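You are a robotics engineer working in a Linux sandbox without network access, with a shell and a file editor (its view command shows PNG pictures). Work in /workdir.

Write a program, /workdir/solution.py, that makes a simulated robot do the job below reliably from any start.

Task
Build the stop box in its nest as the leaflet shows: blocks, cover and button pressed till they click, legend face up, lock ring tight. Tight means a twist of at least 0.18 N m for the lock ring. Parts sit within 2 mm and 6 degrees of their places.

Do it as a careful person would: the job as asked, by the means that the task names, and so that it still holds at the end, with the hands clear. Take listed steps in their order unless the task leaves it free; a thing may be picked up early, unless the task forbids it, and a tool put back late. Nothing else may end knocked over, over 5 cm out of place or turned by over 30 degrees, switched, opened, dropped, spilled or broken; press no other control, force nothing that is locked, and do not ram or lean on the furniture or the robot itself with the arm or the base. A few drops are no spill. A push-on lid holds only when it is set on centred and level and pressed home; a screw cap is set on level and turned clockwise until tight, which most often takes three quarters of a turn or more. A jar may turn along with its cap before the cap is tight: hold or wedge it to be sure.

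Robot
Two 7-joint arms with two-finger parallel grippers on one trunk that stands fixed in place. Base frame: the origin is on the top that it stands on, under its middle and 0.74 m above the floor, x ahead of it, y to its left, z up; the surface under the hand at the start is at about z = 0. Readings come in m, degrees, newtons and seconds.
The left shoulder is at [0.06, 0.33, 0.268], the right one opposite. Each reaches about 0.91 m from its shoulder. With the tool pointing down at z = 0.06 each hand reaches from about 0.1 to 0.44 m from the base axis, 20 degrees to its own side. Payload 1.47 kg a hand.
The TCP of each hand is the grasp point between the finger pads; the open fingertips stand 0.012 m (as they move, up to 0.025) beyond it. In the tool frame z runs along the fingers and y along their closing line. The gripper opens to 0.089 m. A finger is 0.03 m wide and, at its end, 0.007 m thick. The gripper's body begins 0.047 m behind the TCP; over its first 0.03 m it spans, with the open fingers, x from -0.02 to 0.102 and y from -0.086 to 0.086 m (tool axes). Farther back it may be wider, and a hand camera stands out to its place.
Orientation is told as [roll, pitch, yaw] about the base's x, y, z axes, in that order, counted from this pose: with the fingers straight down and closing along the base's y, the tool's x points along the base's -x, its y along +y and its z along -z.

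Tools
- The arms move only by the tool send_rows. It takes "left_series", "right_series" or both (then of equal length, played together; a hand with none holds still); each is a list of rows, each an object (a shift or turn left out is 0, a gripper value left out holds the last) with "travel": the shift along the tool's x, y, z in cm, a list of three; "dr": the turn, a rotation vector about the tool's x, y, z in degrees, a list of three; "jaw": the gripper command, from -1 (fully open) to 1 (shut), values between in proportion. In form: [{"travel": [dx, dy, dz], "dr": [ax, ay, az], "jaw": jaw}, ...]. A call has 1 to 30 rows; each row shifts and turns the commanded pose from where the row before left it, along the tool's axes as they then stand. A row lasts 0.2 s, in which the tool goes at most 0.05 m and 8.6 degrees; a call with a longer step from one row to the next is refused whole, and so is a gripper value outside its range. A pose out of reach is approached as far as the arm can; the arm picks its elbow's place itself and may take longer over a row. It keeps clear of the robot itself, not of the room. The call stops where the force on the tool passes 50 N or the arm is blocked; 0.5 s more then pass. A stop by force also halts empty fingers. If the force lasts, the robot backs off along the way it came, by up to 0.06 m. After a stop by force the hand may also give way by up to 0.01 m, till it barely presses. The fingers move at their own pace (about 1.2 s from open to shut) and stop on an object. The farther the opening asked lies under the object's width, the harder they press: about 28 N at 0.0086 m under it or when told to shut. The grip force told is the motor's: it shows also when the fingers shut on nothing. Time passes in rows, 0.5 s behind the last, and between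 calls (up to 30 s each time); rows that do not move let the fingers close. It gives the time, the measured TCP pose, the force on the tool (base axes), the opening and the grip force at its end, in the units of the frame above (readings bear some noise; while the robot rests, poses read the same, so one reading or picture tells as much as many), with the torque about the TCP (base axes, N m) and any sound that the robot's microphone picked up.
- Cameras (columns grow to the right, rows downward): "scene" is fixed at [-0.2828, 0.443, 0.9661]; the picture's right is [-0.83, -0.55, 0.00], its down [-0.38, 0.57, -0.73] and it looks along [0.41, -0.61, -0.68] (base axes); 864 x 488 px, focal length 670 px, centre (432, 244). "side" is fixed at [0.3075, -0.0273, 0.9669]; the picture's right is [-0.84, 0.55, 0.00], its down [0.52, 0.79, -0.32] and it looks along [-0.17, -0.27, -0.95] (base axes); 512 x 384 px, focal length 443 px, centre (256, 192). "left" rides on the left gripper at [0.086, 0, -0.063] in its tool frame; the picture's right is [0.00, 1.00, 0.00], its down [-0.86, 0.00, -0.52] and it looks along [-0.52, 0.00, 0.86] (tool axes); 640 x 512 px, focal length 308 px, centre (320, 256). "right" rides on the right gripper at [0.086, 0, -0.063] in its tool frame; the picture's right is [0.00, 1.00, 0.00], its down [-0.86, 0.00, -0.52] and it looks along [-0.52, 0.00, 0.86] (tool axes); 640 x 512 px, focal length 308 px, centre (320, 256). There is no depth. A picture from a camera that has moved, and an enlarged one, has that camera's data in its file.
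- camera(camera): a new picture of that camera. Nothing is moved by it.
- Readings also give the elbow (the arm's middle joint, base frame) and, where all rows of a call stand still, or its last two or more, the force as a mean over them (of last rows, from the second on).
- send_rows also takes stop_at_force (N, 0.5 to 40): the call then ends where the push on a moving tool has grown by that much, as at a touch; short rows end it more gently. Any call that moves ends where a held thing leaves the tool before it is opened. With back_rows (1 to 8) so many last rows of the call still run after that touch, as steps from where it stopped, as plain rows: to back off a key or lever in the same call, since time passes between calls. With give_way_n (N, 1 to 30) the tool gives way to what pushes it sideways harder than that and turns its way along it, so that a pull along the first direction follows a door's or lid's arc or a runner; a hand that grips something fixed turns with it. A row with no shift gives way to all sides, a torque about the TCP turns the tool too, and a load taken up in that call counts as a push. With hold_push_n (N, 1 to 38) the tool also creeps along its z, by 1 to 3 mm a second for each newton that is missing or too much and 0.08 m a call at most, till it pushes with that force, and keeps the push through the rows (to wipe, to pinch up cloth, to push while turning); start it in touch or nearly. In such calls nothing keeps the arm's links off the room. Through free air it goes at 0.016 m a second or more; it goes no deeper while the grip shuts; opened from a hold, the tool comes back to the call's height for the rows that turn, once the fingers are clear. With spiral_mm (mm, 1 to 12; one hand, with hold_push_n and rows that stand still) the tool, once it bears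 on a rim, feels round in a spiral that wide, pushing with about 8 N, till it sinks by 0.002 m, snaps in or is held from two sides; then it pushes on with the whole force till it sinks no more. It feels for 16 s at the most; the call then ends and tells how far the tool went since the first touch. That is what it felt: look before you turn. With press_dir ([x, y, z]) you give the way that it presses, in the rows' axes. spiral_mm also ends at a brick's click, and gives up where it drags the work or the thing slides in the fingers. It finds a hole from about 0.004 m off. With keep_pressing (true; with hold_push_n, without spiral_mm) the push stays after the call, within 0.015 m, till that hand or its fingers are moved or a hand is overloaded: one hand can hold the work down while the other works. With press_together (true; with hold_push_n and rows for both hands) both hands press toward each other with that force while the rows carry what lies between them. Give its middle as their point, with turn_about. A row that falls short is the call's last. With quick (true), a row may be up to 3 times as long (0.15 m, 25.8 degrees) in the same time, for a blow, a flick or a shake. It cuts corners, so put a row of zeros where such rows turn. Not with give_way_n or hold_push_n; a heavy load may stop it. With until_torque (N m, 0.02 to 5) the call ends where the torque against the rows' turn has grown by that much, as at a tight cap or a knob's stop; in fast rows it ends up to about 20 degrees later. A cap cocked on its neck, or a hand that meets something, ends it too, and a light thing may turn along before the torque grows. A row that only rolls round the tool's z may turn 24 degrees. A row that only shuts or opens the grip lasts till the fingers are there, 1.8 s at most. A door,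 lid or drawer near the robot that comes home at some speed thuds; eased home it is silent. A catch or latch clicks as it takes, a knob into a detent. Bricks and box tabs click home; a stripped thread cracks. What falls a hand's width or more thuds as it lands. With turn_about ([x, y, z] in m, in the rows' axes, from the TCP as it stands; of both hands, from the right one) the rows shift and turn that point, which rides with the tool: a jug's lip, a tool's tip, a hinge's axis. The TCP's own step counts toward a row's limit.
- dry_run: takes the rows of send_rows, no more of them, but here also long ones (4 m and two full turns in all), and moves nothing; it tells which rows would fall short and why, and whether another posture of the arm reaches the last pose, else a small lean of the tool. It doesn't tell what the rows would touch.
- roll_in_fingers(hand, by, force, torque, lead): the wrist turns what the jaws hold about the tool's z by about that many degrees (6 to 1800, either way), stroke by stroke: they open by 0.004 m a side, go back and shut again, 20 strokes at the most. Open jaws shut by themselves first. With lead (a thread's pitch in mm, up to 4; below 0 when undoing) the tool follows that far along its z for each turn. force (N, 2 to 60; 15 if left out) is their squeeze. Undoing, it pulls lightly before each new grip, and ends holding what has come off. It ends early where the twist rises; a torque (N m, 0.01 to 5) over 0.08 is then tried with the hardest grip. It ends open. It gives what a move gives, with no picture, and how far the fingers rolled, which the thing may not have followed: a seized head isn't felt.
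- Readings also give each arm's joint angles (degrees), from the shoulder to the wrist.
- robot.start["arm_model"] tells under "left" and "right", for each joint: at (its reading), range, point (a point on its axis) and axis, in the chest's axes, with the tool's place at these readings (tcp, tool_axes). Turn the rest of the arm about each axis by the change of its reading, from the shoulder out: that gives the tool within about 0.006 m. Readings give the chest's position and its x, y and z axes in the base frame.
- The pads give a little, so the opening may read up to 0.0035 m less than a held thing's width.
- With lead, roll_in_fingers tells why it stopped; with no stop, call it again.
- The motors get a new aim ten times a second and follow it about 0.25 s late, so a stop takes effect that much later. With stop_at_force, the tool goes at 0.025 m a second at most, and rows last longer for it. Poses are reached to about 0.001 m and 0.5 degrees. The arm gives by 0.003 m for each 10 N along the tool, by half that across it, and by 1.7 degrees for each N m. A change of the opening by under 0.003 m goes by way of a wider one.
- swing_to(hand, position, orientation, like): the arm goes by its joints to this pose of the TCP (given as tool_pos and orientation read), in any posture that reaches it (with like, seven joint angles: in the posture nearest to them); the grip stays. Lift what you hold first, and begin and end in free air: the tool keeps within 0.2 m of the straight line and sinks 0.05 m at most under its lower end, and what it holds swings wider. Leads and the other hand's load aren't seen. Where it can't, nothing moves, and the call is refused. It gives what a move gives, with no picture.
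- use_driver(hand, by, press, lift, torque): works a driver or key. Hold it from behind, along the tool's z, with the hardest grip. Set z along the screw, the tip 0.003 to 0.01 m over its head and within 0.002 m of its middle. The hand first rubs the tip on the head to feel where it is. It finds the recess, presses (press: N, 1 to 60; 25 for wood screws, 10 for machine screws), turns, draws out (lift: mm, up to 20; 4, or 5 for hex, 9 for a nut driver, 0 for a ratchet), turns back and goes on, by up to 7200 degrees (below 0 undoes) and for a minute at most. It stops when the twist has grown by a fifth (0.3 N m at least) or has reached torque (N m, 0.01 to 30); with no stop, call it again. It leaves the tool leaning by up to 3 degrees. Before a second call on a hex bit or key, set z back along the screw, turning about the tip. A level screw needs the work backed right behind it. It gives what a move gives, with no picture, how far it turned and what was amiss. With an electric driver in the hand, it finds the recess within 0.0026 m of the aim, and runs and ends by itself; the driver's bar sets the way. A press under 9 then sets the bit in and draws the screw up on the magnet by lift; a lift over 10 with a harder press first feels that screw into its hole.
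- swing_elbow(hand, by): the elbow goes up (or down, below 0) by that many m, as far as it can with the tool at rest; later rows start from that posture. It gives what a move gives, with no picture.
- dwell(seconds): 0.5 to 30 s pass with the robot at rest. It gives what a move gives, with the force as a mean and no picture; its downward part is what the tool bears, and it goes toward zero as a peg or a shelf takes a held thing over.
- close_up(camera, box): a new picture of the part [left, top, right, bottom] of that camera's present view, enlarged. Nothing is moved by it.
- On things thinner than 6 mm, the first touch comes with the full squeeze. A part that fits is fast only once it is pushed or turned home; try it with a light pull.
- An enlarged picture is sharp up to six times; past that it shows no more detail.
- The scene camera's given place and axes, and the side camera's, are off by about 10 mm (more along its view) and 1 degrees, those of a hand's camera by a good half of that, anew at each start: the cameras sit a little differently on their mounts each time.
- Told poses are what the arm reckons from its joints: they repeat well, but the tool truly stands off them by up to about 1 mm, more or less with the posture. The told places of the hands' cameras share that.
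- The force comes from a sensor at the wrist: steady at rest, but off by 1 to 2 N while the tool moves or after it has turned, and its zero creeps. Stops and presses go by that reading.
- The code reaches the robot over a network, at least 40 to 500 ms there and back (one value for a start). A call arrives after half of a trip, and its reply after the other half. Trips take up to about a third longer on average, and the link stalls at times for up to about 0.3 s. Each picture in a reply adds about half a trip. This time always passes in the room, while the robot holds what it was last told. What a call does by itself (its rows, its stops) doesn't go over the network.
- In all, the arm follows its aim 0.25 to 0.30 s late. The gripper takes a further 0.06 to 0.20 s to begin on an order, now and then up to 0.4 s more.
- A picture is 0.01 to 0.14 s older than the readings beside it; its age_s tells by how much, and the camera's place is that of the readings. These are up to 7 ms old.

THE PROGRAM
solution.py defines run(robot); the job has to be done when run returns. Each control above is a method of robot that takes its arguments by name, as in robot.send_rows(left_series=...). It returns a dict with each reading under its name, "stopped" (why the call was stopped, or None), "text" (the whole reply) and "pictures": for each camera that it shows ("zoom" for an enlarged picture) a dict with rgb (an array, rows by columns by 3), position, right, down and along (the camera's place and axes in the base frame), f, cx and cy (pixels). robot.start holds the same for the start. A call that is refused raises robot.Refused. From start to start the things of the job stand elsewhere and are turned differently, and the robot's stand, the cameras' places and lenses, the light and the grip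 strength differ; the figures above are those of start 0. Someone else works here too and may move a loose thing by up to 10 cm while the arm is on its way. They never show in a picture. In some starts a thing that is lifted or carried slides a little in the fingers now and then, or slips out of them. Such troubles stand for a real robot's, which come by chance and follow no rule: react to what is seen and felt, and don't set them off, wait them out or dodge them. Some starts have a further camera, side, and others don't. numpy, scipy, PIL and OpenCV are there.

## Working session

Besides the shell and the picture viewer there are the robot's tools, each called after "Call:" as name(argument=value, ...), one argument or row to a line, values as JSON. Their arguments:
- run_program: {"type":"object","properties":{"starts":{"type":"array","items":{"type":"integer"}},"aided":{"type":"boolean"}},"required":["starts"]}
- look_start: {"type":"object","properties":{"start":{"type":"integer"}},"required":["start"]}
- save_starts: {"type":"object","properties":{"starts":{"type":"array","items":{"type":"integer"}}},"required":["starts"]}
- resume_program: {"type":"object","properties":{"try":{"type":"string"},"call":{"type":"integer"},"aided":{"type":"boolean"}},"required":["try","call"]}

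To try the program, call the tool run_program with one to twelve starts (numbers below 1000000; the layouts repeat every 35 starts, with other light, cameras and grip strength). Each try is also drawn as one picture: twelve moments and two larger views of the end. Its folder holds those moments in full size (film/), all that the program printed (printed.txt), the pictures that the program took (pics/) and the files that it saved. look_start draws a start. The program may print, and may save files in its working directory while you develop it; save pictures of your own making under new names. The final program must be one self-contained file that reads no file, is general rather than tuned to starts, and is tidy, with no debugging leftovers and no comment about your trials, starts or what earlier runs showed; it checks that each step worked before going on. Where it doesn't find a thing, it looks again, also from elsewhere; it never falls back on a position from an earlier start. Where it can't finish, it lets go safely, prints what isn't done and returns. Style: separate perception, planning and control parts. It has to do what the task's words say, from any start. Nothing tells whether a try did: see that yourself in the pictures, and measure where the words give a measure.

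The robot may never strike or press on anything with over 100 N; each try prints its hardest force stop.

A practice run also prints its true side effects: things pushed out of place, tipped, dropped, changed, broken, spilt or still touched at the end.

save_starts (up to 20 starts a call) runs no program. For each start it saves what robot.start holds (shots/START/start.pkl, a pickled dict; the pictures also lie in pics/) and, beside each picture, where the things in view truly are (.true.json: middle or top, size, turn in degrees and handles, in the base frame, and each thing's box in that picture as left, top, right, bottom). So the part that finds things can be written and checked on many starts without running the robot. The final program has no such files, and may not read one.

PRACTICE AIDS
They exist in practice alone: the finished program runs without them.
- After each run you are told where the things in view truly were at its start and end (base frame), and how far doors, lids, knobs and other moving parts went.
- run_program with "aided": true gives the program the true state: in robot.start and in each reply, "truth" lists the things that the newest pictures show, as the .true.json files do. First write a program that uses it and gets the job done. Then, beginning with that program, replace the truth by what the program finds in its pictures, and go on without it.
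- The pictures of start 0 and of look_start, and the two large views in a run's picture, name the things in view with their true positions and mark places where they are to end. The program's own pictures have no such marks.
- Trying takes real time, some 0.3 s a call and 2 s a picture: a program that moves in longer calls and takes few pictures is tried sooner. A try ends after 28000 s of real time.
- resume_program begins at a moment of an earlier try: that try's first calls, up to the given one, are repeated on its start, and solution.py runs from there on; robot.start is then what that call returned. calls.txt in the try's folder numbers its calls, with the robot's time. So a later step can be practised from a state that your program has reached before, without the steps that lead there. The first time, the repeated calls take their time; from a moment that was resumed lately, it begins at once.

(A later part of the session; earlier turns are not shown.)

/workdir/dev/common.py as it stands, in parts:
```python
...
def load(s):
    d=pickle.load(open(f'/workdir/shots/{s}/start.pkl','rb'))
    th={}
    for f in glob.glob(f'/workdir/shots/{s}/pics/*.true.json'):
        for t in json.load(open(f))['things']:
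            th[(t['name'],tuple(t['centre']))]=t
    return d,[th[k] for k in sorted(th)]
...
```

```bash
cd /workdir; cat src/20_view.py src/50_arm.py; cat dev/exp_common.py dev/e1.py dev/build.sh
```

```text
# ======================================================================================
# Perception: pictures, and fitting shapes to their edges
# ======================================================================================

BRIGHTNESS = np.full((1, 3), 0.577, np.float32)
HUE = np.array([(1, -1, 0), (0.5, 0.5, -1), (0.12, 0.12, 0.12)], np.float32)


class View:
    """A picture from a hand's camera, with the pose of the tool and the gap of the fingers."""

    def __init__(self, picture, tool, gap, camera):
        self.rgb = np.asarray(picture["rgb"])
        self.smooth = cv2.GaussianBlur(self.rgb.astype(np.float32), (0, 0), 1.0)
        self.size = np.array(self.rgb.shape[1::-1])
        self.focal = picture["f"]
        self.centre = np.array([picture["cx"], picture["cy"]]) - 0.5
        self.tool, self.gap, self.camera = tool, gap, camera
        self.fingers = fingers(gap)

    @property
    def pose(self):
        return self.tool @ self.camera.mount

    def pixels(self, in_camera):
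        return self.centre + self.focal * in_camera[..., :2] / np.maximum(in_camera[..., 2:], 1.0)

    def project(self, points):
        return self.pixels(moved(inverse(self.pose), points))

    def on_level(self, pixels, height):
        """Where the lines of sight through pixels meet a level plane."""
        flat = (np.asarray(pixels, float) - self.centre) / self.focal
        rays = np.concatenate([flat, np.ones_like(flat[..., :1])], -1) @ self.pose[:3, :3].T
        return self.pose[:3, 3] + rays * (height - self.pose[2, 3]) / np.minimum(rays[..., 2:], -1e-6)

    def scale(self, point):
        """Pixels to a millimetre at a point."""
        return self.focal / max(moved(inverse(self.pose), point)[2], 1.0)

    def inside(self, pixels, margin=3):
        return ((pixels >= margin) & (pixels < self.size - margin)).all(-1)

    def edges(self, solid, pose, screens=()):
        """The edges of a solid that this view shows; screens are (solid, pose) pairs that hide."""
        eye = self.pose[:3, 3]
        points, along, outward, outline = solid.edges(moved(inverse(pose), eye))
        world = moved(pose, points)
        pixels = self.project(world)
        seen = self.inside(pixels)
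        for screen, place in [(self.fingers, self.tool), *screens]:
            back = inverse(place)
            seen &= ~screen.crossed(moved(back, world), moved(back, eye))[0]
        step = self.project(moved(pose, points + 0.1 * along)) - pixels
        normals = step[:, ::-1] * (1, -1) / (np.linalg.norm(step, axis=1, keepdims=True) + 1e-9)
        away = self.project(moved(pose, points + 0.1 * outward)) - pixels
        normals *= np.where((normals * away).sum(1) < 0, -1, 1)[:, None]
        return Edges(points[seen], pixels[seen], normals[seen], outline[seen], seen.mean() if len(seen) else 0)


@dataclass
class Edges:
    points: np.ndarray
    pixels: np.ndarray
    normals: np.ndarray
    outline: np.ndarray
    share_seen: float


def sample(image, pixels):
    flat = pixels.reshape(len(pixels), -1, 2).astype(np.float32)
    values = cv2.remap(image, flat[..., 0], flat[..., 1], cv2.INTER_LINEAR, borderMode=cv2.BORDER_REPLICATE)
    return values.reshape(pixels.shape[:-1] + image.shape[2:])


def edge_strengths(view, edges, offsets, channels):
    """The change of colour across each edge, at these offsets along its normal."""
    steps = np.r_[offsets[0] - 1, offsets[0] - 0.5, offsets, offsets[-1] + 0.5, offsets[-1] + 1]
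    across = edges.normals[:, None, None] * steps[:, None, None]
    beside = edges.normals[:, None, None, ::-1] * (1, -1) * np.array([-2.0, 0, 2])[:, None]
    profile = sample(view.smooth, edges.pixels[:, None, None] + across + beside).mean(2) @ channels.T
    return np.linalg.norm(profile[:, 4:] - profile[:, :-4], axis=2)


def find_edges(view, edges, reach, channels):
    """The offset of the clearest edge within reach pixels of each expected one, and whether there is one."""
    offsets = np.arange(-np.ceil(reach) - 1, np.ceil(reach) + 1.1, 0.5)
    strength = edge_strengths(view, edges, offsets, channels)
    peak = (strength[:, 1:-1] >= strength[:, :-2]) & (strength[:, 1:-1] >= strength[:, 2:])
    best = (peak * strength[:, 1:-1] * np.exp(-(offsets[1:-1] / (reach + 1)) ** 2)).argmax(1)
    rows = np.arange(len(best))
    before, top, after = (strength[rows, best + i] for i in range(3))
    fraction = np.clip(0.5 * (before - after) / (before - 2 * top + after - 1e-9), -0.5, 0.5)
    return offsets[best + 1] + 0.5 * fraction, peak[rows, best] & (top > 4)


@dataclass
class Sight:
    """A solid in a view; place gives its pose in the camera's frame from the unknowns of a fit."""
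    view: View
    solid: Solid
    place: object
    channels: np.ndarray
    screens: tuple = ()


def fit_edges(sights, spread, reaches, start=None):
    """Finds the unknowns that lay the solids' edges on those of the pictures.

    spread is how far each unknown is expected from zero, reaches how far (mm) edges are sought in each
    round. Returns the unknowns and, for each sight, the share of its edges that were met.
    """
    spread = np.asarray(spread, float)
    unknowns = np.zeros(len(spread)) if start is None else np.array(start, float)

    def measure(sight, reach):
        pose = sight.view.pose @ sight.place(unknowns)
        edges = sight.view.edges(sight.solid, pose, sight.screens)
        if len(edges.points) < 8:
            return None
        scale = sight.view.scale(moved(pose, sight.solid.middle))
        offsets, found = find_edges(sight.view, edges, reach * scale, sight.channels)
        return sight, edges, offsets, found, scale

    def misses(values, targets, tolerance):
        soft = []
        for sight, edges, offsets, found, scale in targets:
            pixels = sight.view.pixels(moved(sight.place(values), edges.points))
            miss = (((pixels - edges.pixels) * edges.normals).sum(1) - offsets)[found] / scale / tolerance
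            soft.append(0.5 * np.sign(miss) * np.sqrt(np.log1p(miss ** 2)))
        return np.concatenate(soft + [values / spread])

    for reach in reaches:
        targets = [target for target in (measure(sight, reach) for sight in sights) if target]
        unknowns = least_squares(misses, unknowns, args=(targets, max(reach / 3, 0.15)), max_nfev=12).x
    shares = []
    for sight in sights:
        target = measure(sight, 0.6)
        shares.append(np.mean(target[3] & (np.abs(target[2]) < 0.35 * target[4] + 0.5)) if target else 0.0)
    return unknowns, shares

# ======================================================================================
# Control: one arm with its gripper and camera
# ======================================================================================

class Arm:
    """Speaks to the robot for one arm, and keeps track of the pose that it was last told."""

    def __init__(self, robot, side, readings):
        self.robot, self.side, self.readings = robot, side, readings
        self.mount = CAMERA_MOUNT
        self.aim = self.pose
        self.drifts = []

    def reading(self, name):
        return self.readings[f"{self.side}_{name}"]

    @property
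    def pose(self):
        pose = shift(*np.multiply(self.reading("tool_pos"), 1000))
        pose[:3, :3] = Rotation.from_euler("xyz", self.reading("orientation"), degrees=True).as_matrix()
        return pose @ POINT_DOWN

    @property
    def gap(self):
        return self.reading("finger_gap") * 1000

    @property
    def force(self):
        return np.array(self.reading("contact_force"))

    def call(self, control, **arguments):
        reply = getattr(self.robot, control)(**arguments)
        self.readings.update(reply)
        return reply

    def rows(self, poses, step=40.0, swing=8.0):
        """Rows that lead from the aim through these poses, each within a step and a swing."""
        rows, here = [], self.aim
        for goal in poses:
            count = int(np.ceil(max(distance(here, goal) / step, angle_between(here, goal) / swing, 1e-6)))
            start = here
            for i in range(count):
                there = blend(start, goal, (i + 1) / count)
                rows.append({"travel": (moved(inverse(here), there[:3, 3]) / 10).tolist(),
                             "dr": turn_between(here, there).tolist()})
                here = there
        return rows

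    def send(self, rows, **options):
        return self.call("send_rows", **{f"{self.side}_series": rows}, **options)

    def follow(self, poses, step=40.0, swing=8.0, gap=None, **options):
        """Moves through poses and tells whether the last one was reached."""
        rows = self.rows(poses, step, swing)
        if gap is not None:
            rows[0]["jaw"] = self.jaw(gap)
        for first in range(0, len(rows), 30):
            reply = self.send(rows[first:first + 30], **options)
            if reply["stopped"]:
                break
        reached = not reply["stopped"] and distance(self.pose, poses[-1]) < 2.5 \
            and angle_between(self.pose, poses[-1]) < 2
        self.aim = poses[-1] if reached else self.pose
        return reached

    @staticmethod
    def jaw(gap):
        return float(np.clip(1 - 2 * gap / FULL_GAP, -1, 1))

    def set_gap(self, gap):
        self.send([{"jaw": self.jaw(gap)}])

    def look(self, around=None, radius=0.0):
        """A picture from the hand's camera: its whole view, or enlarged round a point."""
        if around is None:
            picture = self.call("camera", camera=self.side)["pictures"][self.side]
        else:
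            picture = self.call("close_up", camera=self.side, box=self.frame(around, radius))["pictures"]["zoom"]
        left, _, right = np.linalg.svd(np.column_stack([picture[axis] for axis in ("right", "down", "along")]))
        camera = shift(*np.multiply(picture["position"], 1000))
        camera[:3, :3] = left @ right
        tool = camera @ inverse(CAMERA_MOUNT)
        self.drifts.append(self.pose[:3, 3] - tool[:3, 3])
        tool[:3, 3] += np.median(self.drifts, axis=0)
        return View(picture, tool, self.gap, self)

    def frame(self, point, radius):
        """The box of the camera's view that holds a ball."""
        told = self.robot.start["pictures"][self.side]
        size = np.array(told["rgb"].shape[1::-1])
        x, y, depth = moved(inverse(self.pose @ self.mount), point)
        depth = max(depth, 30.0)
        half = np.minimum(size / size[1] * told["f"] * radius / depth, size / 2)
        middle = np.clip((told["cx"] + told["f"] * x / depth, told["cy"] + told["f"] * y / depth), half, size - half)
        return [int(round(limit)) for limit in (*(middle - half), *(middle + half))]

import pickle
np.set_printoptions(precision=2,suppress=True,linewidth=170)
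def down(x,y,z,yaw): return shift(x,y,z)@turn(z=yaw)@POINT_DOWN
def keep(v,name):
    pickle.dump(dict(rgb=v.rgb,f=v.focal,cx=v.centre[0]+.5,cy=v.centre[1]+.5,tool=v.tool,gap=v.gap),open(name+'.pkl','wb'))
def log(a,tag):
    r=a.readings; extra=[l for l in r['text'].split('\n') if not any(l.startswith(k) for k in('left_','right_','chest','t:','right joints','left joints'))]
    print(tag,'t',r['t'],a.pose[:3,3],a.reading('orientation'),'err',a.pose[:3,3]-a.aim[:3,3],'F',a.force,'T',a.reading('torque'),'gap %.1f'%a.gap,a.reading('grip_force'),'J',a.reading('joint angles')[2::2],extra)
def setup(robot):
    rd=dict(robot.start); a=Arm(robot,'right',rd); l=Arm(robot,'left',rd)
    a.mount=CAMERA_MOUNT@motion([-2.07,2.88,1.41,-.57,-.09,-.12])
    return a,l
def see(a,solid,T0,ch,tag,radius=35,reaches=(3,2,1.2,.7,.4)):
    v=a.look(moved(T0,solid.middle),radius); keep(v,tag)
    f=lambda x:T0@motion([x[0],x[1],0,0,0,x[2]])
    x,sh=fit_edges([Sight(v,solid,lambda x:inverse(v.pose)@f(x),ch)],[3,3,5],reaches)
    print('see',tag,x,sh,'drift',a.drifts[-1]); return f(x)
def inhand(a,solid,G,ch,tag,radius=35):
    v=a.look(moved(a.pose@G,solid.middle),radius); keep(v,tag)
    c=moved(G,solid.middle); f=lambda x:shift(*c)@motion(x)@shift(*-c)@G
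    x,sh=fit_edges([Sight(v,solid,lambda x:inverse(a.mount)@f(x),ch)],[2,1,2,1,3,1],[2,1.2,.7,.4])
    print('inhand',tag,x,sh); return f(x)
B=shift(283.84+.5,-366.21-.5,0)@turn(z=-90.16)
def up(a,z): T=a.aim.copy(); T[2,3]=z; return T
def at(T,z): T=T.copy(); T[2,3]=z; return T
def go(a,T,z=130,**k):
    a.follow([up(a,max(z,a.aim[2,3])),at(T,max(z,T[2,3])),T],**k); log(a,'go')
def run(robot):
    a,l=setup(robot)
    l.follow([up(l,340),down(400,250,340,0)])
    go(a,down(284,-366,130,90),250)
    r=a.call('camera',camera='right'); print(r['text'],list(r))
    base=see(a,BASE,B,BRIGHTNESS,'base',55,(1.5,1,.5))
    for name,P,pocket,off in [('red1',(422.5,-381,-62+180),-16.2,0),('green',(384.5,-248,71),0,-7),('red2',(219.5,-101,74),16.2,-7)]:
        T=shift(P[0],P[1],0)@turn(z=P[2])
        # tool in part frame, camera on the part's -x side ; part -x faces the slot
        g=shift(off,0,40-13+fingertip(34))@POINT_DOWN
        go(a,shift(z=55)@T@g,gap=60)
        T=see(a,BLOCK,T,HUE,name)
        a.follow([shift(z=20)@T@g,T@g],step=10); log(a,'at')
        a.set_gap(0); log(a,'shut')
        G=inverse(a.pose)@T
        a.follow([shift(z=50)@a.aim],step=15); log(a,'lift')
        G=inhand(a,BLOCK,G,HUE,name+'_held')
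        goal=base@shift(pocket,0,9)@turn(z=180)
        go(a,shift(z=60)@goal@inverse(G))
        G=inhand(a,BLOCK,G,HUE,name+'_held2')
        a.follow([shift(z=25)@goal@inverse(G),shift(z=11)@goal@inverse(G)],step=10); log(a,'above'); 
        print('goal z',(goal@inverse(G))[:3,3])
        keep(a.look(moved(base,(0,0,25)),55),name+'_above')
        a.follow([shift(z=-2)@goal@inverse(G)],step=2,stop_at_force=5); log(a,'touch')
        for f in (10,20,30):
            r=a.send([{}]*6,hold_push_n=f); a.aim=a.pose; log(a,'push%d'%f)
            if 'click' in r['text']: break
        a.set_gap(44); log(a,'open')
        a.follow([shift(z=50)@a.aim],step=15); log(a,'lift')
        see(a,BLOCK,goal,HUE,name+'_in',55)
    # gland
    T=shift(176.5,-45.5,0)@turn(z=-157)@shift(-13.2,1.3)
    g=shift(7,0,20.6-10+fingertip(26))@turn(z=180)@POINT_DOWN
    g=shift(20.5,0,3+fingertip(23))@POINT_DOWN
    go(a,shift(z=55)@T@g,gap=50)
    T=see(a,GLAND,T,BRIGHTNESS,'gland',30)
    a.follow([shift(z=20)@T@g,T@g],step=10); log(a,'at')
    a.set_gap(0); log(a,'shut')
    G=inverse(a.pose)@T
    a.follow([shift(z=50)@a.aim],step=15); log(a,'lift')
    G=inhand(a,GLAND,G,BRIGHTNESS,'gland_held',25)
    goal=base@shift(32.5,0,14.5)
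    go(a,shift(z=60)@goal@inverse(G))
    G=inhand(a,GLAND,G,BRIGHTNESS,'gland_held2',25)
    a.follow([shift(z=35)@goal@inverse(G),shift(z=24)@goal@inverse(G)],step=10); log(a,'above'); 
    print('goal z',(goal@inverse(G))[:3,3])
    keep(a.look(moved(base,(20,0,35)),45),'gland_above')
    a.follow([shift(z=-2)@goal@inverse(G)],step=2,stop_at_force=5); log(a,'touch')
    r=a.send([{}]*6,hold_push_n=10); a.aim=a.pose; log(a,'push')
    a.set_gap(32); log(a,'open')
    a.follow([shift(z=60)@a.aim],step=15); log(a,'lift')
    see(a,GLAND,goal,BRIGHTNESS,'gland_in',45)
#!/bin/bash
# build.sh [tail.py]
cd /workdir; cat src/[0-9]*.py $1 > solution.py; python3 -m py_compile solution.py
```

```bash
cd /workdir; cat runs/006_start0/printed.txt | cut -c1-330; cat runs/006_start0/calls.txt | cut -c1-160 | tail -75; ls runs/006_start0 runs/006_start0/pics; cat dev/devlib.py dev/show.py dev/common.py
```

```text
go t 6.8 [ 283.5 -365.5  129.9] [0.4, 0.1, 90.1] err [-0.5  0.5 -0.1] F [ 0.7  2.3 -0.5] T [-0.32, 0.08, 0.01] gap 88.7 0.1 J [10.8, 9.3, 73.7] []
taken ['stopped', 'text', 'taken', 'truth', 'pictures']
see base [-1.05 -0.97 -0.02] [np.float64(0.9139784946236559)] drift [-0.82  0.61 -0.11]
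go t 9.1 [ 423.  -380.5  105.2] [0.0, -0.1, 118.1] err [ 0.5   0.5  -0.16] F [ 0.7  2.3 -0.1] T [-0.35, 0.1, 0.01] gap 59.9 0.1 J [9.2, 2.2, 52.3] []
see red1 [ 0.62  0.49 -0.62] [np.float64(1.0)] drift [-0.34  0.7   0.12]
at t 11.1 [ 421.4 -380.2   50.3] [-0.1, -0.1, 117.5] err [-0.38  0.49 -0.06] F [1.  2.2 0. ] T [-0.34, 0.13, 0.01] gap 59.9 0.0 J [9.3, 0.0, 54.4] []
shut t 12.4 [ 421.5 -380.3   50.2] [-0.2, 0.0, 117.5] err [-0.28  0.39 -0.16] F [1.  2.1 0.1] T [-0.32, 0.13, 0.01] gap 34.0 27.7 J [9.3, 0.0, 54.4] []
lift t 13.8 [ 421.7 -380.1  100.3] [-0.1, 0.0, 117.6] err [-0.08  0.59 -0.06] F [ 0.8  2.1 -0.4] T [-0.32, 0.1, 0.0] gap 34.0 27.7 J [9.1, 2.1, 53.0] []
inhand red1_held [-0.83  0.29  0.51  0.91  0.52  0.64] [np.float64(0.967032967032967)]
go t 15.7 [ 283.8 -349.8  119. ] [0.7, -0.6, 90.6] err [-0.31  0.27 -0.7 ] F [ 0.8  2.  -0.4] T [-0.3, 0.11, 0.02] gap 34.0 27.8 J [12.1, 11.1, 75.7] []
inhand red1_held2 [ 0.12  0.02 -0.14  0.25 -0.23  0.34] [np.float64(1.0)]
above t 17.6 [ 284.2 -349.5   70. ] [0.7, -0.6, 90.7] err [-0.05  0.32 -0.55] F [ 0.5  1.8 -0.3] T [-0.28, 0.06, 0.01] gap 34.0 27.9 J [13.7, 12.9, 75.3] []
goal z [ 284.25 -349.82   59.55]
touch t 19.8 [ 284.7 -349.4   61.5] [1.2, -0.3, 90.7] err [0. 0. 0.] F [-0.1  0.1  0.2] T [0.0, -0.01, 0.0] gap 34.0 27.7 J [14.4, 12.9, 75.7] ["stopped in row 7 (right hand): the force on the tool changed by as much as was asked; the commanded pose now lies on the row's line, as far along as the tool got"]
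push10 t 21.6 [ 284.8 -349.3   60.8] [0.9, -0.4, 90.6] err [0. 0. 0.] F [-3.9 -2.   9.9] T [0.05, -0.03, -0.01] gap 34.0 27.9 J [14.3, 13.1, 75.7] []
push20 t 23.4 [ 284.9 -349.5   60.4] [0.8, -0.7, 90.9] err [0. 0. 0.] F [-8.   1.9 18.7] T [0.22, -0.06, 0.09] gap 34.0 28.3 J [13.9, 13.3, 74.9] ['heard: snap']
push30 t 25.2 [ 284.9 -349.5   60.3] [0.8, -0.7, 90.8] err [0. 0. 0.] F [-11.4  -1.6  26.9] T [0.25, 0.03, 0.08] gap 34.0 27.6 J [13.9, 13.3, 75.0] []
open t 27.2 [ 284.6 -349.4   61.2] [0.8, -0.7, 90.8] err [-0.3  0.1  0.9] F [ 0.2  0.1 -0.1] T [-0.01, 0.02, 0.01] gap 43.9 0.0 J [13.9, 13.3, 75.0] ['heard: pop']
lift t 28.6 [ 283.6 -348.5  100.9] [0.8, -0.3, 90.8] err [0. 0. 0.] F [0.5 0.1 0.2] T [0.0, 0.07, 0.01] gap 43.9 0.0 J [13.1, 11.8, 75.8] []
see red1_in [1.69 0.12 1.12] [np.float64(0.6111111111111112)] drift [-0.79  0.75 -0.18]
go t 30.7 [ 382.2 -254.   105.1] [0.1, 0.3, 71.1] err [-0.02  0.62 -0.26] F [0.1 0.  0.2] T [0.01, 0.02, 0.0] gap 59.9 0.1 J [33.2, 14.0, 111.7] []
see green [ 0.94  0.31 -0.23] [np.float64(0.9912280701754386)] drift [-0.52  0.6  -0.16]
at t 32.6 [ 382.5 -254.    49.1] [0.2, 0.2, 71.1] err [ 0.29 -0.38 -1.26] F [-0.1 -0.3  0.2] T [0.05, -0.02, -0.01] gap 59.9 0.0 J [36.3, 6.8, 117.3] []
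shut t 34.2 [ 382.4 -254.1   49.2] [0.1, 0.2, 70.7] err [ 0.19 -0.48 -1.16] F [ 0.1 -0.3  0.2] T [0.04, 0.02, 0.0] gap 34.0 28.2 J [36.4, 6.8, 117.7] []
lift t 35.6 [ 381.9 -253.8   99.2] [0.1, 0.2, 70.7] err [-0.31 -0.18 -1.16] F [-0.1 -0.1 -0.1] T [0.02, 0.0, 0.0] gap 34.0 27.7 J [33.4, 13.7, 112.5] []
inhand green_held [-1.21 -0.04  0.79  0.96  0.7   0.7 ] [np.float64(0.989010989010989)]
go t 37.6 [ 284.2 -374.9  117.9] [1.3, -0.6, 90.4] err [-0.03 -0.31 -0.98] F [ 0.1  0.1 -0.3] T [-0.02, 0.01, 0.0] gap 34.0 27.9 J [9.4, 8.3, 71.7] []
inhand green_held2 [ 0.39 -0.   -0.29  0.33 -0.09  0.32] [np.float64(1.0)]
above t 39.5 [ 283.8 -374.4   68.5] [1.4, -0.3, 90.9] err [-0.62 -0.24 -1.1 ] F [ 0.1 -0.2 -0.3] T [0.03, 0.03, -0.01] gap 34.0 27.6 J [10.9, 9.4, 71.6] []
goal z [ 284.42 -374.16   58.6 ]
touch t 41.0 [ 284.7 -373.7   64.5] [1.3, -0.4, 90.9] err [0. 0. 0.] F [-0.8  1.4 -0.6] T [0.03, -0.03, -0.02] gap 34.0 27.8 J [11.0, 9.5, 71.6] ["stopped in row 4 (right hand): the force on the tool changed by as much as was asked; the commanded pose now lies on the row's line, as far along as the tool got"]
push10 t 42.8 [ 284.7 -373.9   59.1] [1.2, -0.6, 90.9] err [0. 0. 0.] F [-3.   3.5  8.3] T [0.17, 0.04, -0.03] gap 34.0 28.2 J [10.9, 9.8, 71.3] ['heard: snap']
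push20 t 44.6 [ 284.8 -373.9   59. ] [1.3, -0.6, 90.9] err [0. 0. 0.] F [-9.   4.4 20.6] T [0.19, 0.13, -0.03] gap 34.0 28.4 J [10.9, 9.8, 71.3] []
push30 t 46.4 [ 285.  -374.    58.1] [1.5, -0.8, 91.1] err [0. 0. 0.] F [-12.7   3.6  29.9] T [0.33, 0.34, 0.06] gap 34.0 27.9 J [10.8, 9.7, 71.0] []
open t 48.2 [ 284.8 -374.    58.9] [1.5, -0.7, 91.1] err [-0.2  0.   0.8] F [ 0.  -0.4 -0.1] T [0.06, 0.0, 0.0] gap 43.9 0.1 J [10.9, 9.7, 71.1] []
lift t 49.6 [ 284.  -374.    97.9] [1.4, -0.6, 91.0] err [0. 0. 0.] F [ 0.1 -0.2  0.1] T [0.04, 0.01, 0.0] gap 43.9 0.0 J [10.0, 8.9, 71.2] []
see green_in [ 0.21 -0.2  -0.48] [np.float64(0.7339449541284404)] drift [-0.42  0.69  0.18]
go t 52.1 [ 217.6 -107.7  104.4] [0.1, 0.6, 74.0] err [ 0.03  0.03 -0.96] F [ 0.2 -0.6 -0.1] T [0.08, 0.04, 0.0] gap 59.9 0.0 J [54.4, 42.2, 128.7] []
see red2 [0.47 0.08 0.14] [np.float64(1.0)] drift [-0.67  0.59 -0.31]
at t 54.2 [ 218.2 -107.1   49.1] [0.1, 0.4, 74.1] err [ 0.56  0.16 -1.26] F [ 0.  -0.4  0.2] T [0.06, 0.0, 0.01] gap 59.9 0.0 J [66.0, 46.6, 127.9] []
shut t 55.8 [ 218.3 -107.3   49.2] [0.0, 0.4, 74.0] err [ 0.66 -0.04 -1.16] F [-0.2 -0.7  0. ] T [0.08, -0.02, 0.01] gap 34.0 27.5 J [65.9, 46.7, 127.9] []
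lift t 57.2 [ 218.8 -106.7   99.6] [0.1, 0.4, 74.0] err [ 1.16  0.56 -0.76] F [-0.2 -0.6 -0.7] T [0.1, -0.04, 0.0] gap 34.0 28.1 J [55.1, 42.6, 128.7] []
inhand red2_held [-0.95 -0.44  0.81  1.1   0.35  0.78] [np.float64(0.967032967032967)]
go t 59.9 [ 284.4 -389.9  119.2] [1.3, 0.2, 90.2] err [ 0.25 -0.08  0.24] F [-0.2  0.  -0.2] T [0.01, -0.03, 0.0] gap 34.0 27.9 J [7.9, 5.9, 70.7] []
inhand red2_held2 [ 0.15  0.08 -0.11  0.12  0.31  0.1 ] [np.float64(0.9666666666666667)]
above t 61.8 [ 284.1 -389.6   70.3] [1.3, 0.2, 90.2] err [-0.2   0.22  0.5 ] F [-0.1 -0.2  0. ] T [0.03, -0.03, 0.0] gap 34.0 27.7 J [9.0, 6.7, 70.8] []
goal z [ 284.3  -389.82   58.8 ]
touch t 63.7 [ 284.4 -389.2   61.6] [1.3, 0.0, 90.2] err [0. 0. 0.] F [-0.2  0.9  0.6] T [0.0, -0.01, -0.03] gap 34.0 28.0 J [9.0, 7.0, 70.6] ["stopped in row 6 (right hand): the force on the tool changed by as much as was asked; the commanded pose now lies on the row's line, as far along as the tool got"]
push10 t 65.5 [ 284.5 -389.4   60.9] [1.0, 0.0, 90.2] err [0. 0. 0.] F [-3.9  4.1 11.1] T [0.07, -0.11, -0.04] gap 34.0 27.8 J [8.9, 7.1, 70.4] []
push20 t 67.3 [ 284.5 -389.4   60.6] [0.9, 0.1, 90.2] err [0. 0. 0.] F [-8.6  5.3 20.5] T [0.03, -0.11, -0.06] gap 34.0 27.6 J [9.0, 7.1, 70.5] []
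push30 t 69.1 [ 284.6 -389.4   60.4] [0.9, 0.1, 90.2] err [0. 0. 0.] F [-13.2   6.4  30.2] T [0.02, -0.07, -0.07] gap 34.0 27.7 J [9.0, 7.1, 70.6] []
open t 71.1 [ 284.3 -389.2   61.3] [0.9, 0.1, 90.2] err [-0.3  0.2  0.9] F [-0.3 -0.1 -0.2] T [0.01, -0.02, 0.0] gap 43.9 0.0 J [9.0, 7.1, 70.6] []
lift t 72.5 [ 284.4 -390.   101.2] [1.5, 0.0, 90.1] err [0. 0. 0.] F [-0.4 -0.3 -0.1] T [0.04, -0.07, 0.0] gap 43.9 0.1 J [8.3, 6.4, 70.6] []
see red2_in [ 1.67 -0.67  0.44] [np.float64(0.5963302752293578)] drift [-0.76  0.71  0.13]
go t 76.9 [168.  -50.   81.2] [0.2, 0.2, -156.6] err [-2.29 -0.45 -0.7 ] F [-0.1  0.4 -0.4] T [-0.07, 0.01, 0.0] gap 50.0 0.1 J [34.4, 18.6, 32.2] []
see gland [ 0.2  -1.98 -0.05] [np.float64(0.9414414414414415)] drift [-0.59  0.1   0.07]
at t 78.8 [167.4 -48.1  25.9] [0.2, 0.1, -156.6] err [-1.92 -0.31 -1.  ] F [ 0.   0.3 -0.2] T [-0.05, 0.01, 0.01] gap 50.0 0.0 J [39.5, 9.1, 39.5] []
shut t 80.2 [167.3 -48.2  25.9] [0.2, 0.2, -156.6] err [-2.02 -0.41 -1.  ] F [0.1 0.  0. ] T [0.01, 0.02, 0.01] gap 22.9 27.9 J [39.5, 9.1, 39.5] []
lift t 81.6 [167.5 -48.3  76.1] [0.2, 0.2, -156.7] err [-1.82 -0.51 -0.8 ] F [ 0.   0.4 -0.8] T [-0.08, -0.01, 0.01] gap 22.9 27.8 J [35.4, 18.4, 32.6] []
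inhand gland_held [-0.36 -0.27 -0.22 -0.07 -0.03 -0.06] [np.float64(0.9641025641025641)]
go t 84.9 [ 283.2 -419.9   99.8] [0.3, 0.5, -89.4] err [ 0.13  0.42 -0.38] F [-0.2  0.   0.1] T [-0.01, -0.03, 0.0] gap 22.9 28.2 J [-42.4, -36.1, -86.6] []
inhand gland_held2 [ 0.16 -0.01 -0.07 -0.04  0.21  0.02] [np.float64(0.9333333333333333)]
above t 86.6 [ 283.7 -419.8   63.7] [0.5, 0.1, -89.4] err [ 0.6   0.63 -0.45] F [-0.3 -0.2  0.1] T [0.04, -0.03, 0.01] gap 22.9 28.2 J [-47.0, -40.0, -85.6] []
goal z [ 283.1  -420.43   40.15]
touch t 89.9 [ 284.3 -420.2   40.8] [0.5, 0.1, -89.4] err [0. 0. 0.] F [0.2 0.2 0.2] T [0.01, 0.05, 0.0] gap 22.9 28.1 J [-50.5, -41.3, -85.5] ["stopped in row 13 (right hand): the force on the tool changed by as much as was asked; the commanded pose now lies on the row's line, as far along as the tool got"]
push t 91.7 [ 284.2 -420.3   39.9] [0.4, 0.3, -89.4] err [0. 0. 0.] F [-2.4 -0.7  9.3] T [0.16, 0.18, 0.04] gap 22.9 27.9 J [-50.9, -41.0, -85.9] []
open t 93.1 [ 284.1 -420.1   40. ] [0.4, 0.3, -89.4] err [-0.1  0.2  0.1] F [ 0.4  0.3 -0.4] T [-0.04, 0.05, 0.0] gap 32.4 0.0 J [-50.8, -40.9, -85.8] []
lift t 94.7 [ 284.1 -420.    96.6] [0.5, 0.3, -89.4] err [0. 0. 0.] F [ 0.2  0.2 -0.4] T [-0.03, 0.01, 0.01] gap 32.4 0.1 J [-42.1, -36.2, -86.6] []
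see gland_in [0.06 0.83 0.43] [np.float64(0.6306306306306306)] drift [-0.39  0.13 -0.15]
1 3.0 s send_rows
2 6.8 s send_rows
3 6.8 s camera
4 6.9 s close_up
5 9.1 s send_rows
6 9.2 s close_up
7 11.1 s send_rows
8 12.4 s send_rows
9 13.8 s send_rows
10 13.9 s close_up
11 15.7 s send_rows
12 15.8 s close_up
13 17.6 s send_rows
14 17.7 s close_up
15 19.8 s send_rows
16 21.6 s send_rows
17 23.4 s send_rows
18 25.2 s send_rows
19 27.2 s send_rows
20 28.6 s send_rows
21 28.7 s close_up
22 30.7 s send_rows
23 30.7 s close_up
24 32.6 s send_rows
25 34.2 s send_rows
26 35.6 s send_rows
27 35.6 s close_up
28 37.6 s send_rows
29 37.7 s close_up
30 39.5 s send_rows
31 39.6 s close_up
32 41.0 s send_rows
33 42.8 s send_rows
34 44.6 s send_rows
35 46.4 s send_rows
36 48.2 s send_rows
37 49.6 s send_rows
38 49.7 s close_up
39 52.1 s send_rows
40 52.4 s close_up
41 54.2 s send_rows
42 55.8 s send_rows
43 57.2 s send_rows
44 57.2 s close_up
45 59.9 s send_rows
46 60.0 s close_up
47 61.8 s send_rows
48 61.9 s close_up
49 63.7 s send_rows
50 65.5 s send_rows
51 67.3 s send_rows
52 69.1 s send_rows
53 71.1 s send_rows
54 72.5 s send_rows
55 72.6 s close_up
56 76.9 s send_rows
57 77.0 s close_up
58 78.8 s send_rows
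59 80.2 s send_rows
60 81.6 s send_rows
61 81.7 s close_up
62 84.9 s send_rows
63 85.0 s close_up
64 86.6 s send_rows
65 86.7 s close_up
66 89.9 s send_rows
67 91.7 s send_rows
68 93.1 s send_rows
69 94.7 s send_rows
70 94.8 s close_up
runs/006_start0:
base.pkl
calls.txt
film
film.png
gland.pkl
gland_above.pkl
gland_held.pkl
gland_held2.pkl
gland_in.pkl
green.pkl
green_above.pkl
green_held.pkl
green_held2.pkl
green_in.pkl
pics
printed.txt
red1.pkl
red1_above.pkl
red1_held.pkl
red1_held2.pkl
red1_in.pkl
red2.pkl
red2_above.pkl
red2_held.pkl
red2_held2.pkl
red2_in.pkl
solution.py

runs/006_start0/pics:
000_left.json
000_left.png
000_right.json
000_right.png
000_scene.json
000_scene.png
000_side.json
000_side.png
004_right.json
004_right.png
005_zoom.json
005_zoom.png
007_zoom.json
007_zoom.png
012_zoom.json
012_zoom.png
014_zoom.json
014_zoom.png
017_zoom.json
017_zoom.png
026_zoom.json
026_zoom.png
028_zoom.json
028_zoom.png
033_zoom.json
033_zoom.png
035_zoom.json
035_zoom.png
038_zoom.json
038_zoom.png
046_zoom.json
046_zoom.png
049_zoom.json
049_zoom.png
054_zoom.json
054_zoom.png
056_zoom.json
056_zoom.png
059_zoom.json
059_zoom.png
068_zoom.json
068_zoom.png
070_zoom.json
070_zoom.png
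075_zoom.json
075_zoom.png
078_zoom.json
078_zoom.png
080_zoom.json
080_zoom.png
086_zoom.json
086_zoom.png
import glob
from common import *
np.set_printoptions(precision=2,suppress=True,linewidth=170)
for _f in sorted(glob.glob('/workdir/src/[0-9]*.py')): exec(compile(open(_f).read(),_f,'exec'))
def pic_tool(p):
    T=np.eye(4); u,_,vt=np.linalg.svd(np.column_stack([p['right'],p['down'],p['along']])); T[:3,:3]=u@vt; T[:3,3]=np.array(p['position'])*1000
    return T@inverse(CAMERA_MOUNT)
def draw(v,items,flip=True):
    im=np.ascontiguousarray(v.rgb.copy())
    for solid,pose,*scr in items:
        e=v.edges(solid,pose,*scr)
        for u,o in zip(e.pixels,e.outline): cv2.circle(im,tuple(np.round(u*16).astype(int)),14,(255,0,255) if o else (0,255,255),-1,cv2.LINE_AA,4)
    return im[::-1,::-1] if flip else im
import sys
from common import *
run=sys.argv[1]; cols=int(sys.argv[2])
ims=[pickle.load(open(f'/workdir/runs/{run}/{n}.pkl','rb'))['rgb'][::-1,::-1] for n in sys.argv[3:]]
save('o.png',montage(ims,cols,(480,384)))
import json,glob,pickle,sys,numpy as np,cv2
def load(s):
    d=pickle.load(open(f'/workdir/shots/{s}/start.pkl','rb'))
    th={}
    for f in glob.glob(f'/workdir/shots/{s}/pics/*.true.json'):
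        for t in json.load(open(f))['things']:
            th[(t['name'],tuple(t['centre']))]=t
    return d,[th[k] for k in sorted(th)]
def save(name,rgb): cv2.imwrite('/workdir/tmp/'+name,cv2.cvtColor(np.ascontiguousarray(rgb),cv2.COLOR_RGB2BGR))
def montage(ims,cols,size=None):
    if size: ims=[cv2.resize(i,size,interpolation=cv2.INTER_AREA if i.shape[1]>size[0] else cv2.INTER_CUBIC) for i in ims]
    h=max(i.shape[0] for i in ims); w=max(i.shape[1] for i in ims)
    rows=(len(ims)+cols-1)//cols
    M=np.zeros((rows*h,cols*w,3),np.uint8)
    for k,i in enumerate(ims): M[k//cols*h:k//cols*h+i.shape[0],k%cols*w:k%cols*w+i.shape[1]]=i
    return M
```

View /workdir/start0/pics/000_scene.png

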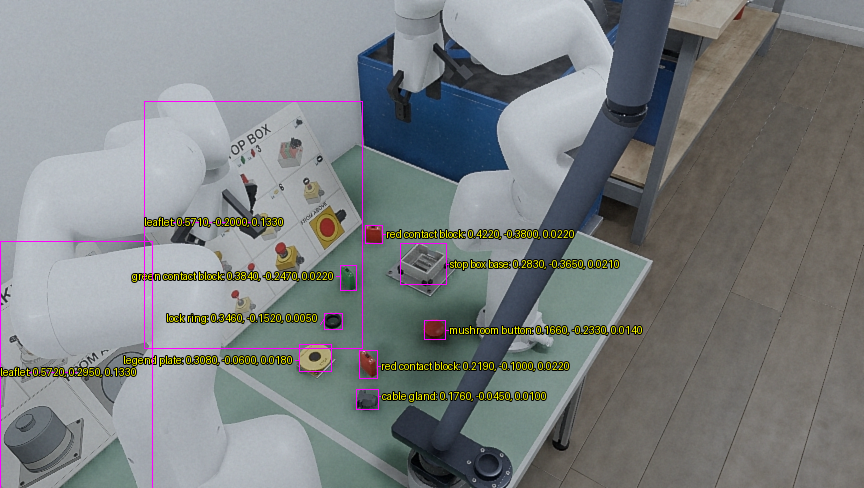

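```bash
cd /workdir; ls runs/004_start0 runs/004_start0/pics runs/005_start0 runs/003_start0 runs/003_start0/pics | head -150; cd dev; python3 show.py 006_start0 3 base red1_above red1_in green_in red2_in gland_in
```

```text
runs/003_start0:
base-90.pkl
base-90.png
base-90_full.pkl
base-90_full.png
base0.pkl
base0.png
base0_full.pkl
base0_full.png
base60.pkl
base60.png
base60_full.pkl
base60_full.png
basetop.pkl
basetop.png
basetop_full.pkl
basetop_full.png
calls.txt
cell00.pkl
cell00.png
cell01.pkl
cell01.png
cell02.pkl
cell02.png
cell10.pkl
cell10.png
cell11.pkl
cell11.png
cell12.pkl
cell12.png
cell20.pkl
cell20.png
cell21.pkl
cell21.png
cell22.pkl
cell22.png
film
film.png
gland.pkl
gland.png
gland_full.pkl
gland_full.png
green.pkl
green.png
green_full.pkl
green_full.png
leaf_full.pkl
leaf_full.png
leaf_full2.pkl
leaf_full2.png
legend.pkl
legend.png
legend_full.pkl
legend_full.png
pics
printed.txt
red.pkl
red.png
red_full.pkl
red_full.png
ring.pkl
ring.png
ring_full.pkl
ring_full.png
solution.py

runs/003_start0/pics:
000_left.json
000_left.png
000_right.json
000_right.png
000_scene.json
000_scene.png
000_side.json
000_side.png
003_right.json
003_right.png
004_zoom.json
004_zoom.png
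005_right.json
005_right.png
007_zoom.json
007_zoom.png
008_zoom.json
008_zoom.png
009_zoom.json
009_zoom.png
010_zoom.json
010_zoom.png
011_zoom.json
011_zoom.png
012_zoom.json
012_zoom.png
013_zoom.json
013_zoom.png
014_zoom.json
014_zoom.png
015_zoom.json
015_zoom.png
018_right.json
018_right.png
019_zoom.json
019_zoom.png
022_right.json
022_right.png
023_zoom.json
023_zoom.png
026_right.json
026_right.png
027_zoom.json
027_zoom.png
029_right.json
029_right.png
030_zoom.json
030_zoom.png
032_right.json
032_right.png
034_zoom.json
034_zoom.png
036_right.json
036_right.png
037_zoom.json
037_zoom.png
039_right.json
039_right.png
040_zoom.json
040_zoom.png
043_right.json
043_right.png
044_zoom.json
044_zoom.png
046_right.json
046_right.png
047_zoom.json
047_zoom.png

runs/004_start0:
calls.txt
film
film.png
g-1.pkl
g-1.png
g0.pkl
g0.png
g1.pkl
g1.png
g2.pkl
g2.png
g3.pkl
g3.png
```

View /workdir/tmp/o.png

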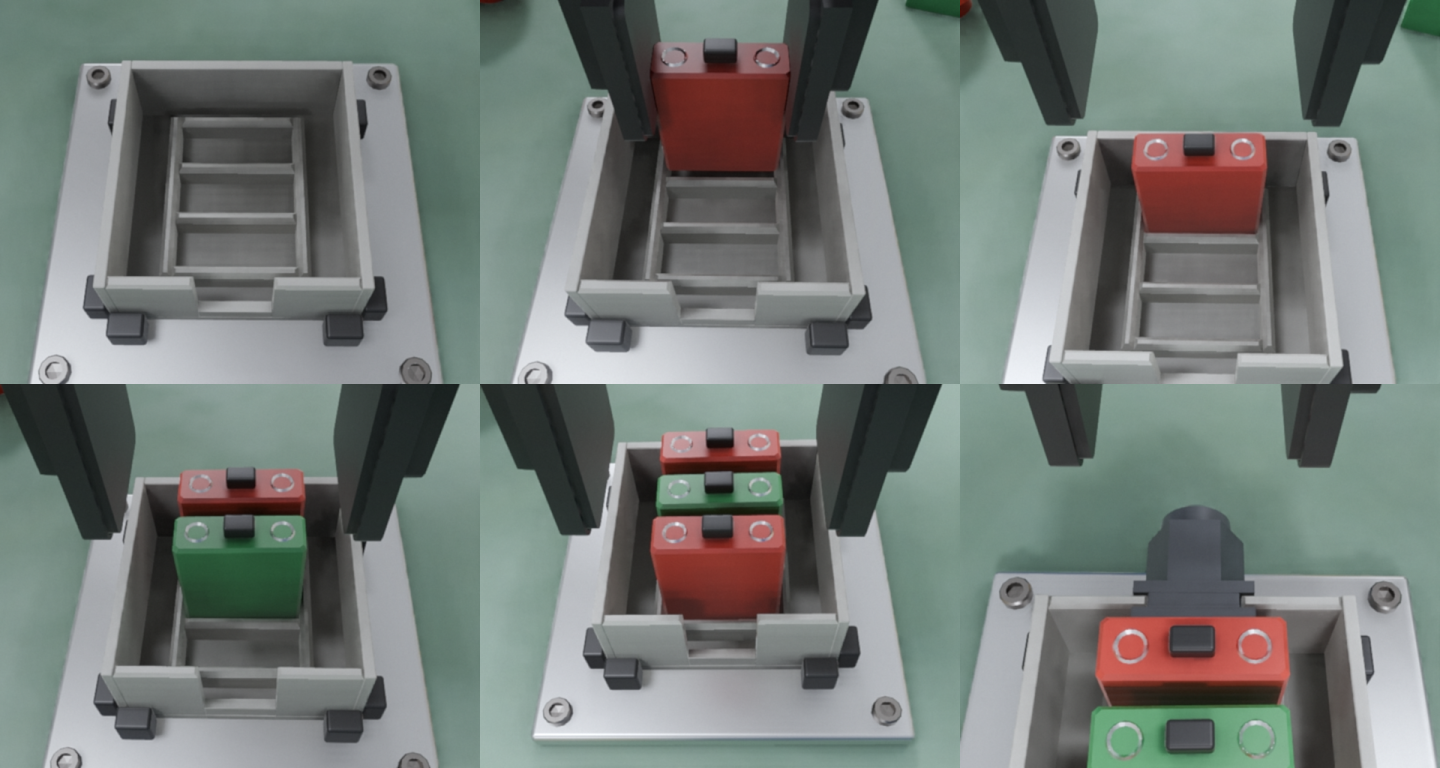

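View /workdir/runs/003_start0/leaf_full.png

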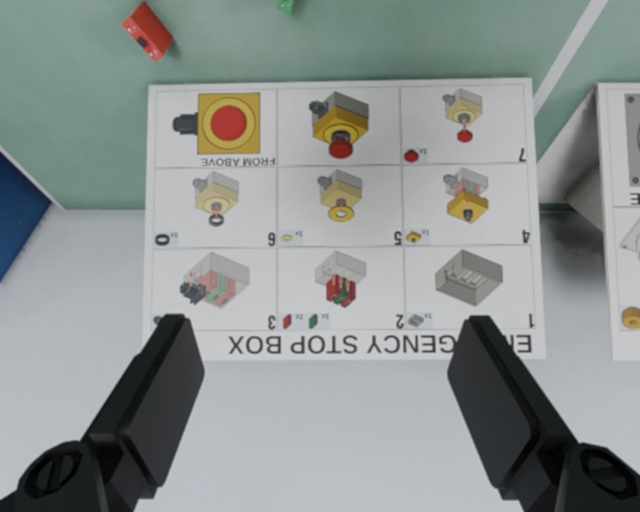

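```bash
cd /workdir; ls runs/004_start0 runs/005_start0 | tr '\n' ' '; cd dev; python3 show.py 005_start0 3 cover0 legend0 legend1 ring0 button0 button1; python3 - <<'E'
from common import *
d,th=load(0)
for t in th: print(t)
E
```

```text
runs/004_start0: calls.txt film film.png g-1.pkl g-1.png g0.pkl g0.png g1.pkl g1.png g2.pkl g2.png g3.pkl g3.png own-1.pkl own-1.png own0.pkl own0.png own1.pkl own1.png pics printed.txt solution.py  runs/005_start0: base0.pkl base0.png base1.pkl base1.png base2.pkl base2.png base3.pkl base3.png base4.pkl base4.png base5.pkl base5.png base6.pkl base6.png base7.pkl base7.png base8.pkl base8.png button0.pkl button0.png button1.pkl button1.png calls.txt cover0.pkl cover0.png cover1.pkl cover1.png cover2.pkl cover2.png cover3.pkl cover3.png film film.png gland0.pkl gland0.png gland1.pkl gland1.png gland2.pkl gland2.png gland3.pkl gland3.png gland4.pkl gland4.png gland5.pkl gland5.png green0.pkl green0.png green1.pkl green1.png green2.pkl green2.png green3.pkl green3.png legend0.pkl legend0.png legend1.pkl legend1.png legend2.pkl legend2.png pics printed.txt ring0.pkl ring0.png ring1.pkl ring1.png solution.py {'name': 'cable gland', 'centre': [0.176, -0.045, 0.01], 'size': [0.034, 0.026, 0.021], 'yaw': -157.0, 'tilt': 0, 'foot_top_z': [0.0, 0.021]}
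{'name': 'green contact block', 'centre': [0.384, -0.247, 0.022], 'size': [0.012, 0.034, 0.044], 'yaw': 71.0, 'tilt': 0, 'foot_top_z': [0.0, 0.044], 'box': [23, 69, 81, 125]}
{'name': 'leaflet', 'centre': [0.571, -0.2, 0.133], 'size': [0.42, 0.193, 0.265], 'yaw': -89.0, 'tilt': 0, 'foot_top_z': [0.0, 0.265], 'box': [0, 193, 419, 512]}
{'name': 'leaflet', 'centre': [0.572, 0.295, 0.133], 'size': [0.42, 0.193, 0.265], 'yaw': -90.0, 'tilt': 0, 'foot_top_z': [0.0, 0.265], 'box': [423, 195, 640, 512]}
{'name': 'legend plate', 'centre': [0.308, -0.06, 0.018], 'size': [0.058, 0.058, 0.003], 'yaw': -90.0, 'tilt': 0, 'foot_top_z': [0.016, 0.019], 'box': [263, 0, 323, 16]}
{'name': 'lock ring', 'centre': [0.346, -0.152, 0.005], 'size': [0.033, 0.033, 0.01], 'yaw': 32.0, 'tilt': 0, 'foot_top_z': [0.0, 0.01], 'box': [148, 6, 198, 62]}
{'name': 'mushroom button', 'centre': [0.166, -0.233, 0.014], 'size': [0.04, 0.04, 0.028], 'yaw': 140.0, 'tilt': 0, 'foot_top_z': [0.0, 0.028]}
{'name': 'red contact block', 'centre': [0.219, -0.1, 0.022], 'size': [0.012, 0.034, 0.044], 'yaw': 74.0, 'tilt': 0, 'foot_top_z': [0.0, 0.044]}
{'name': 'red contact block', 'centre': [0.422, -0.38, 0.022], 'size': [0.012, 0.034, 0.044], 'yaw': -62.0, 'tilt': 0, 'foot_top_z': [0.0, 0.044]}
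{'name': 'stop box base', 'centre': [0.283, -0.365, 0.021], 'size': [0.068, 0.068, 0.03], 'yaw': -90.0, 'tilt': 0, 'foot_top_z': [0.006, 0.036]}
{'name': 'stop box cover', 'centre': [0.198, -0.572, 0.031], 'size': [0.068, 0.068, 0.061], 'yaw': 65.0, 'tilt': 0, 'foot_top_z': [0.0, 0.061]}
{'name': 'worn brake disc', 'centre': [0.233, 0.09, 0.008], 'size': [0.056, 0.056, 0.016], 'yaw': -80.0, 'tilt': 0, 'foot_top_z': [0.0, 0.016]}
```

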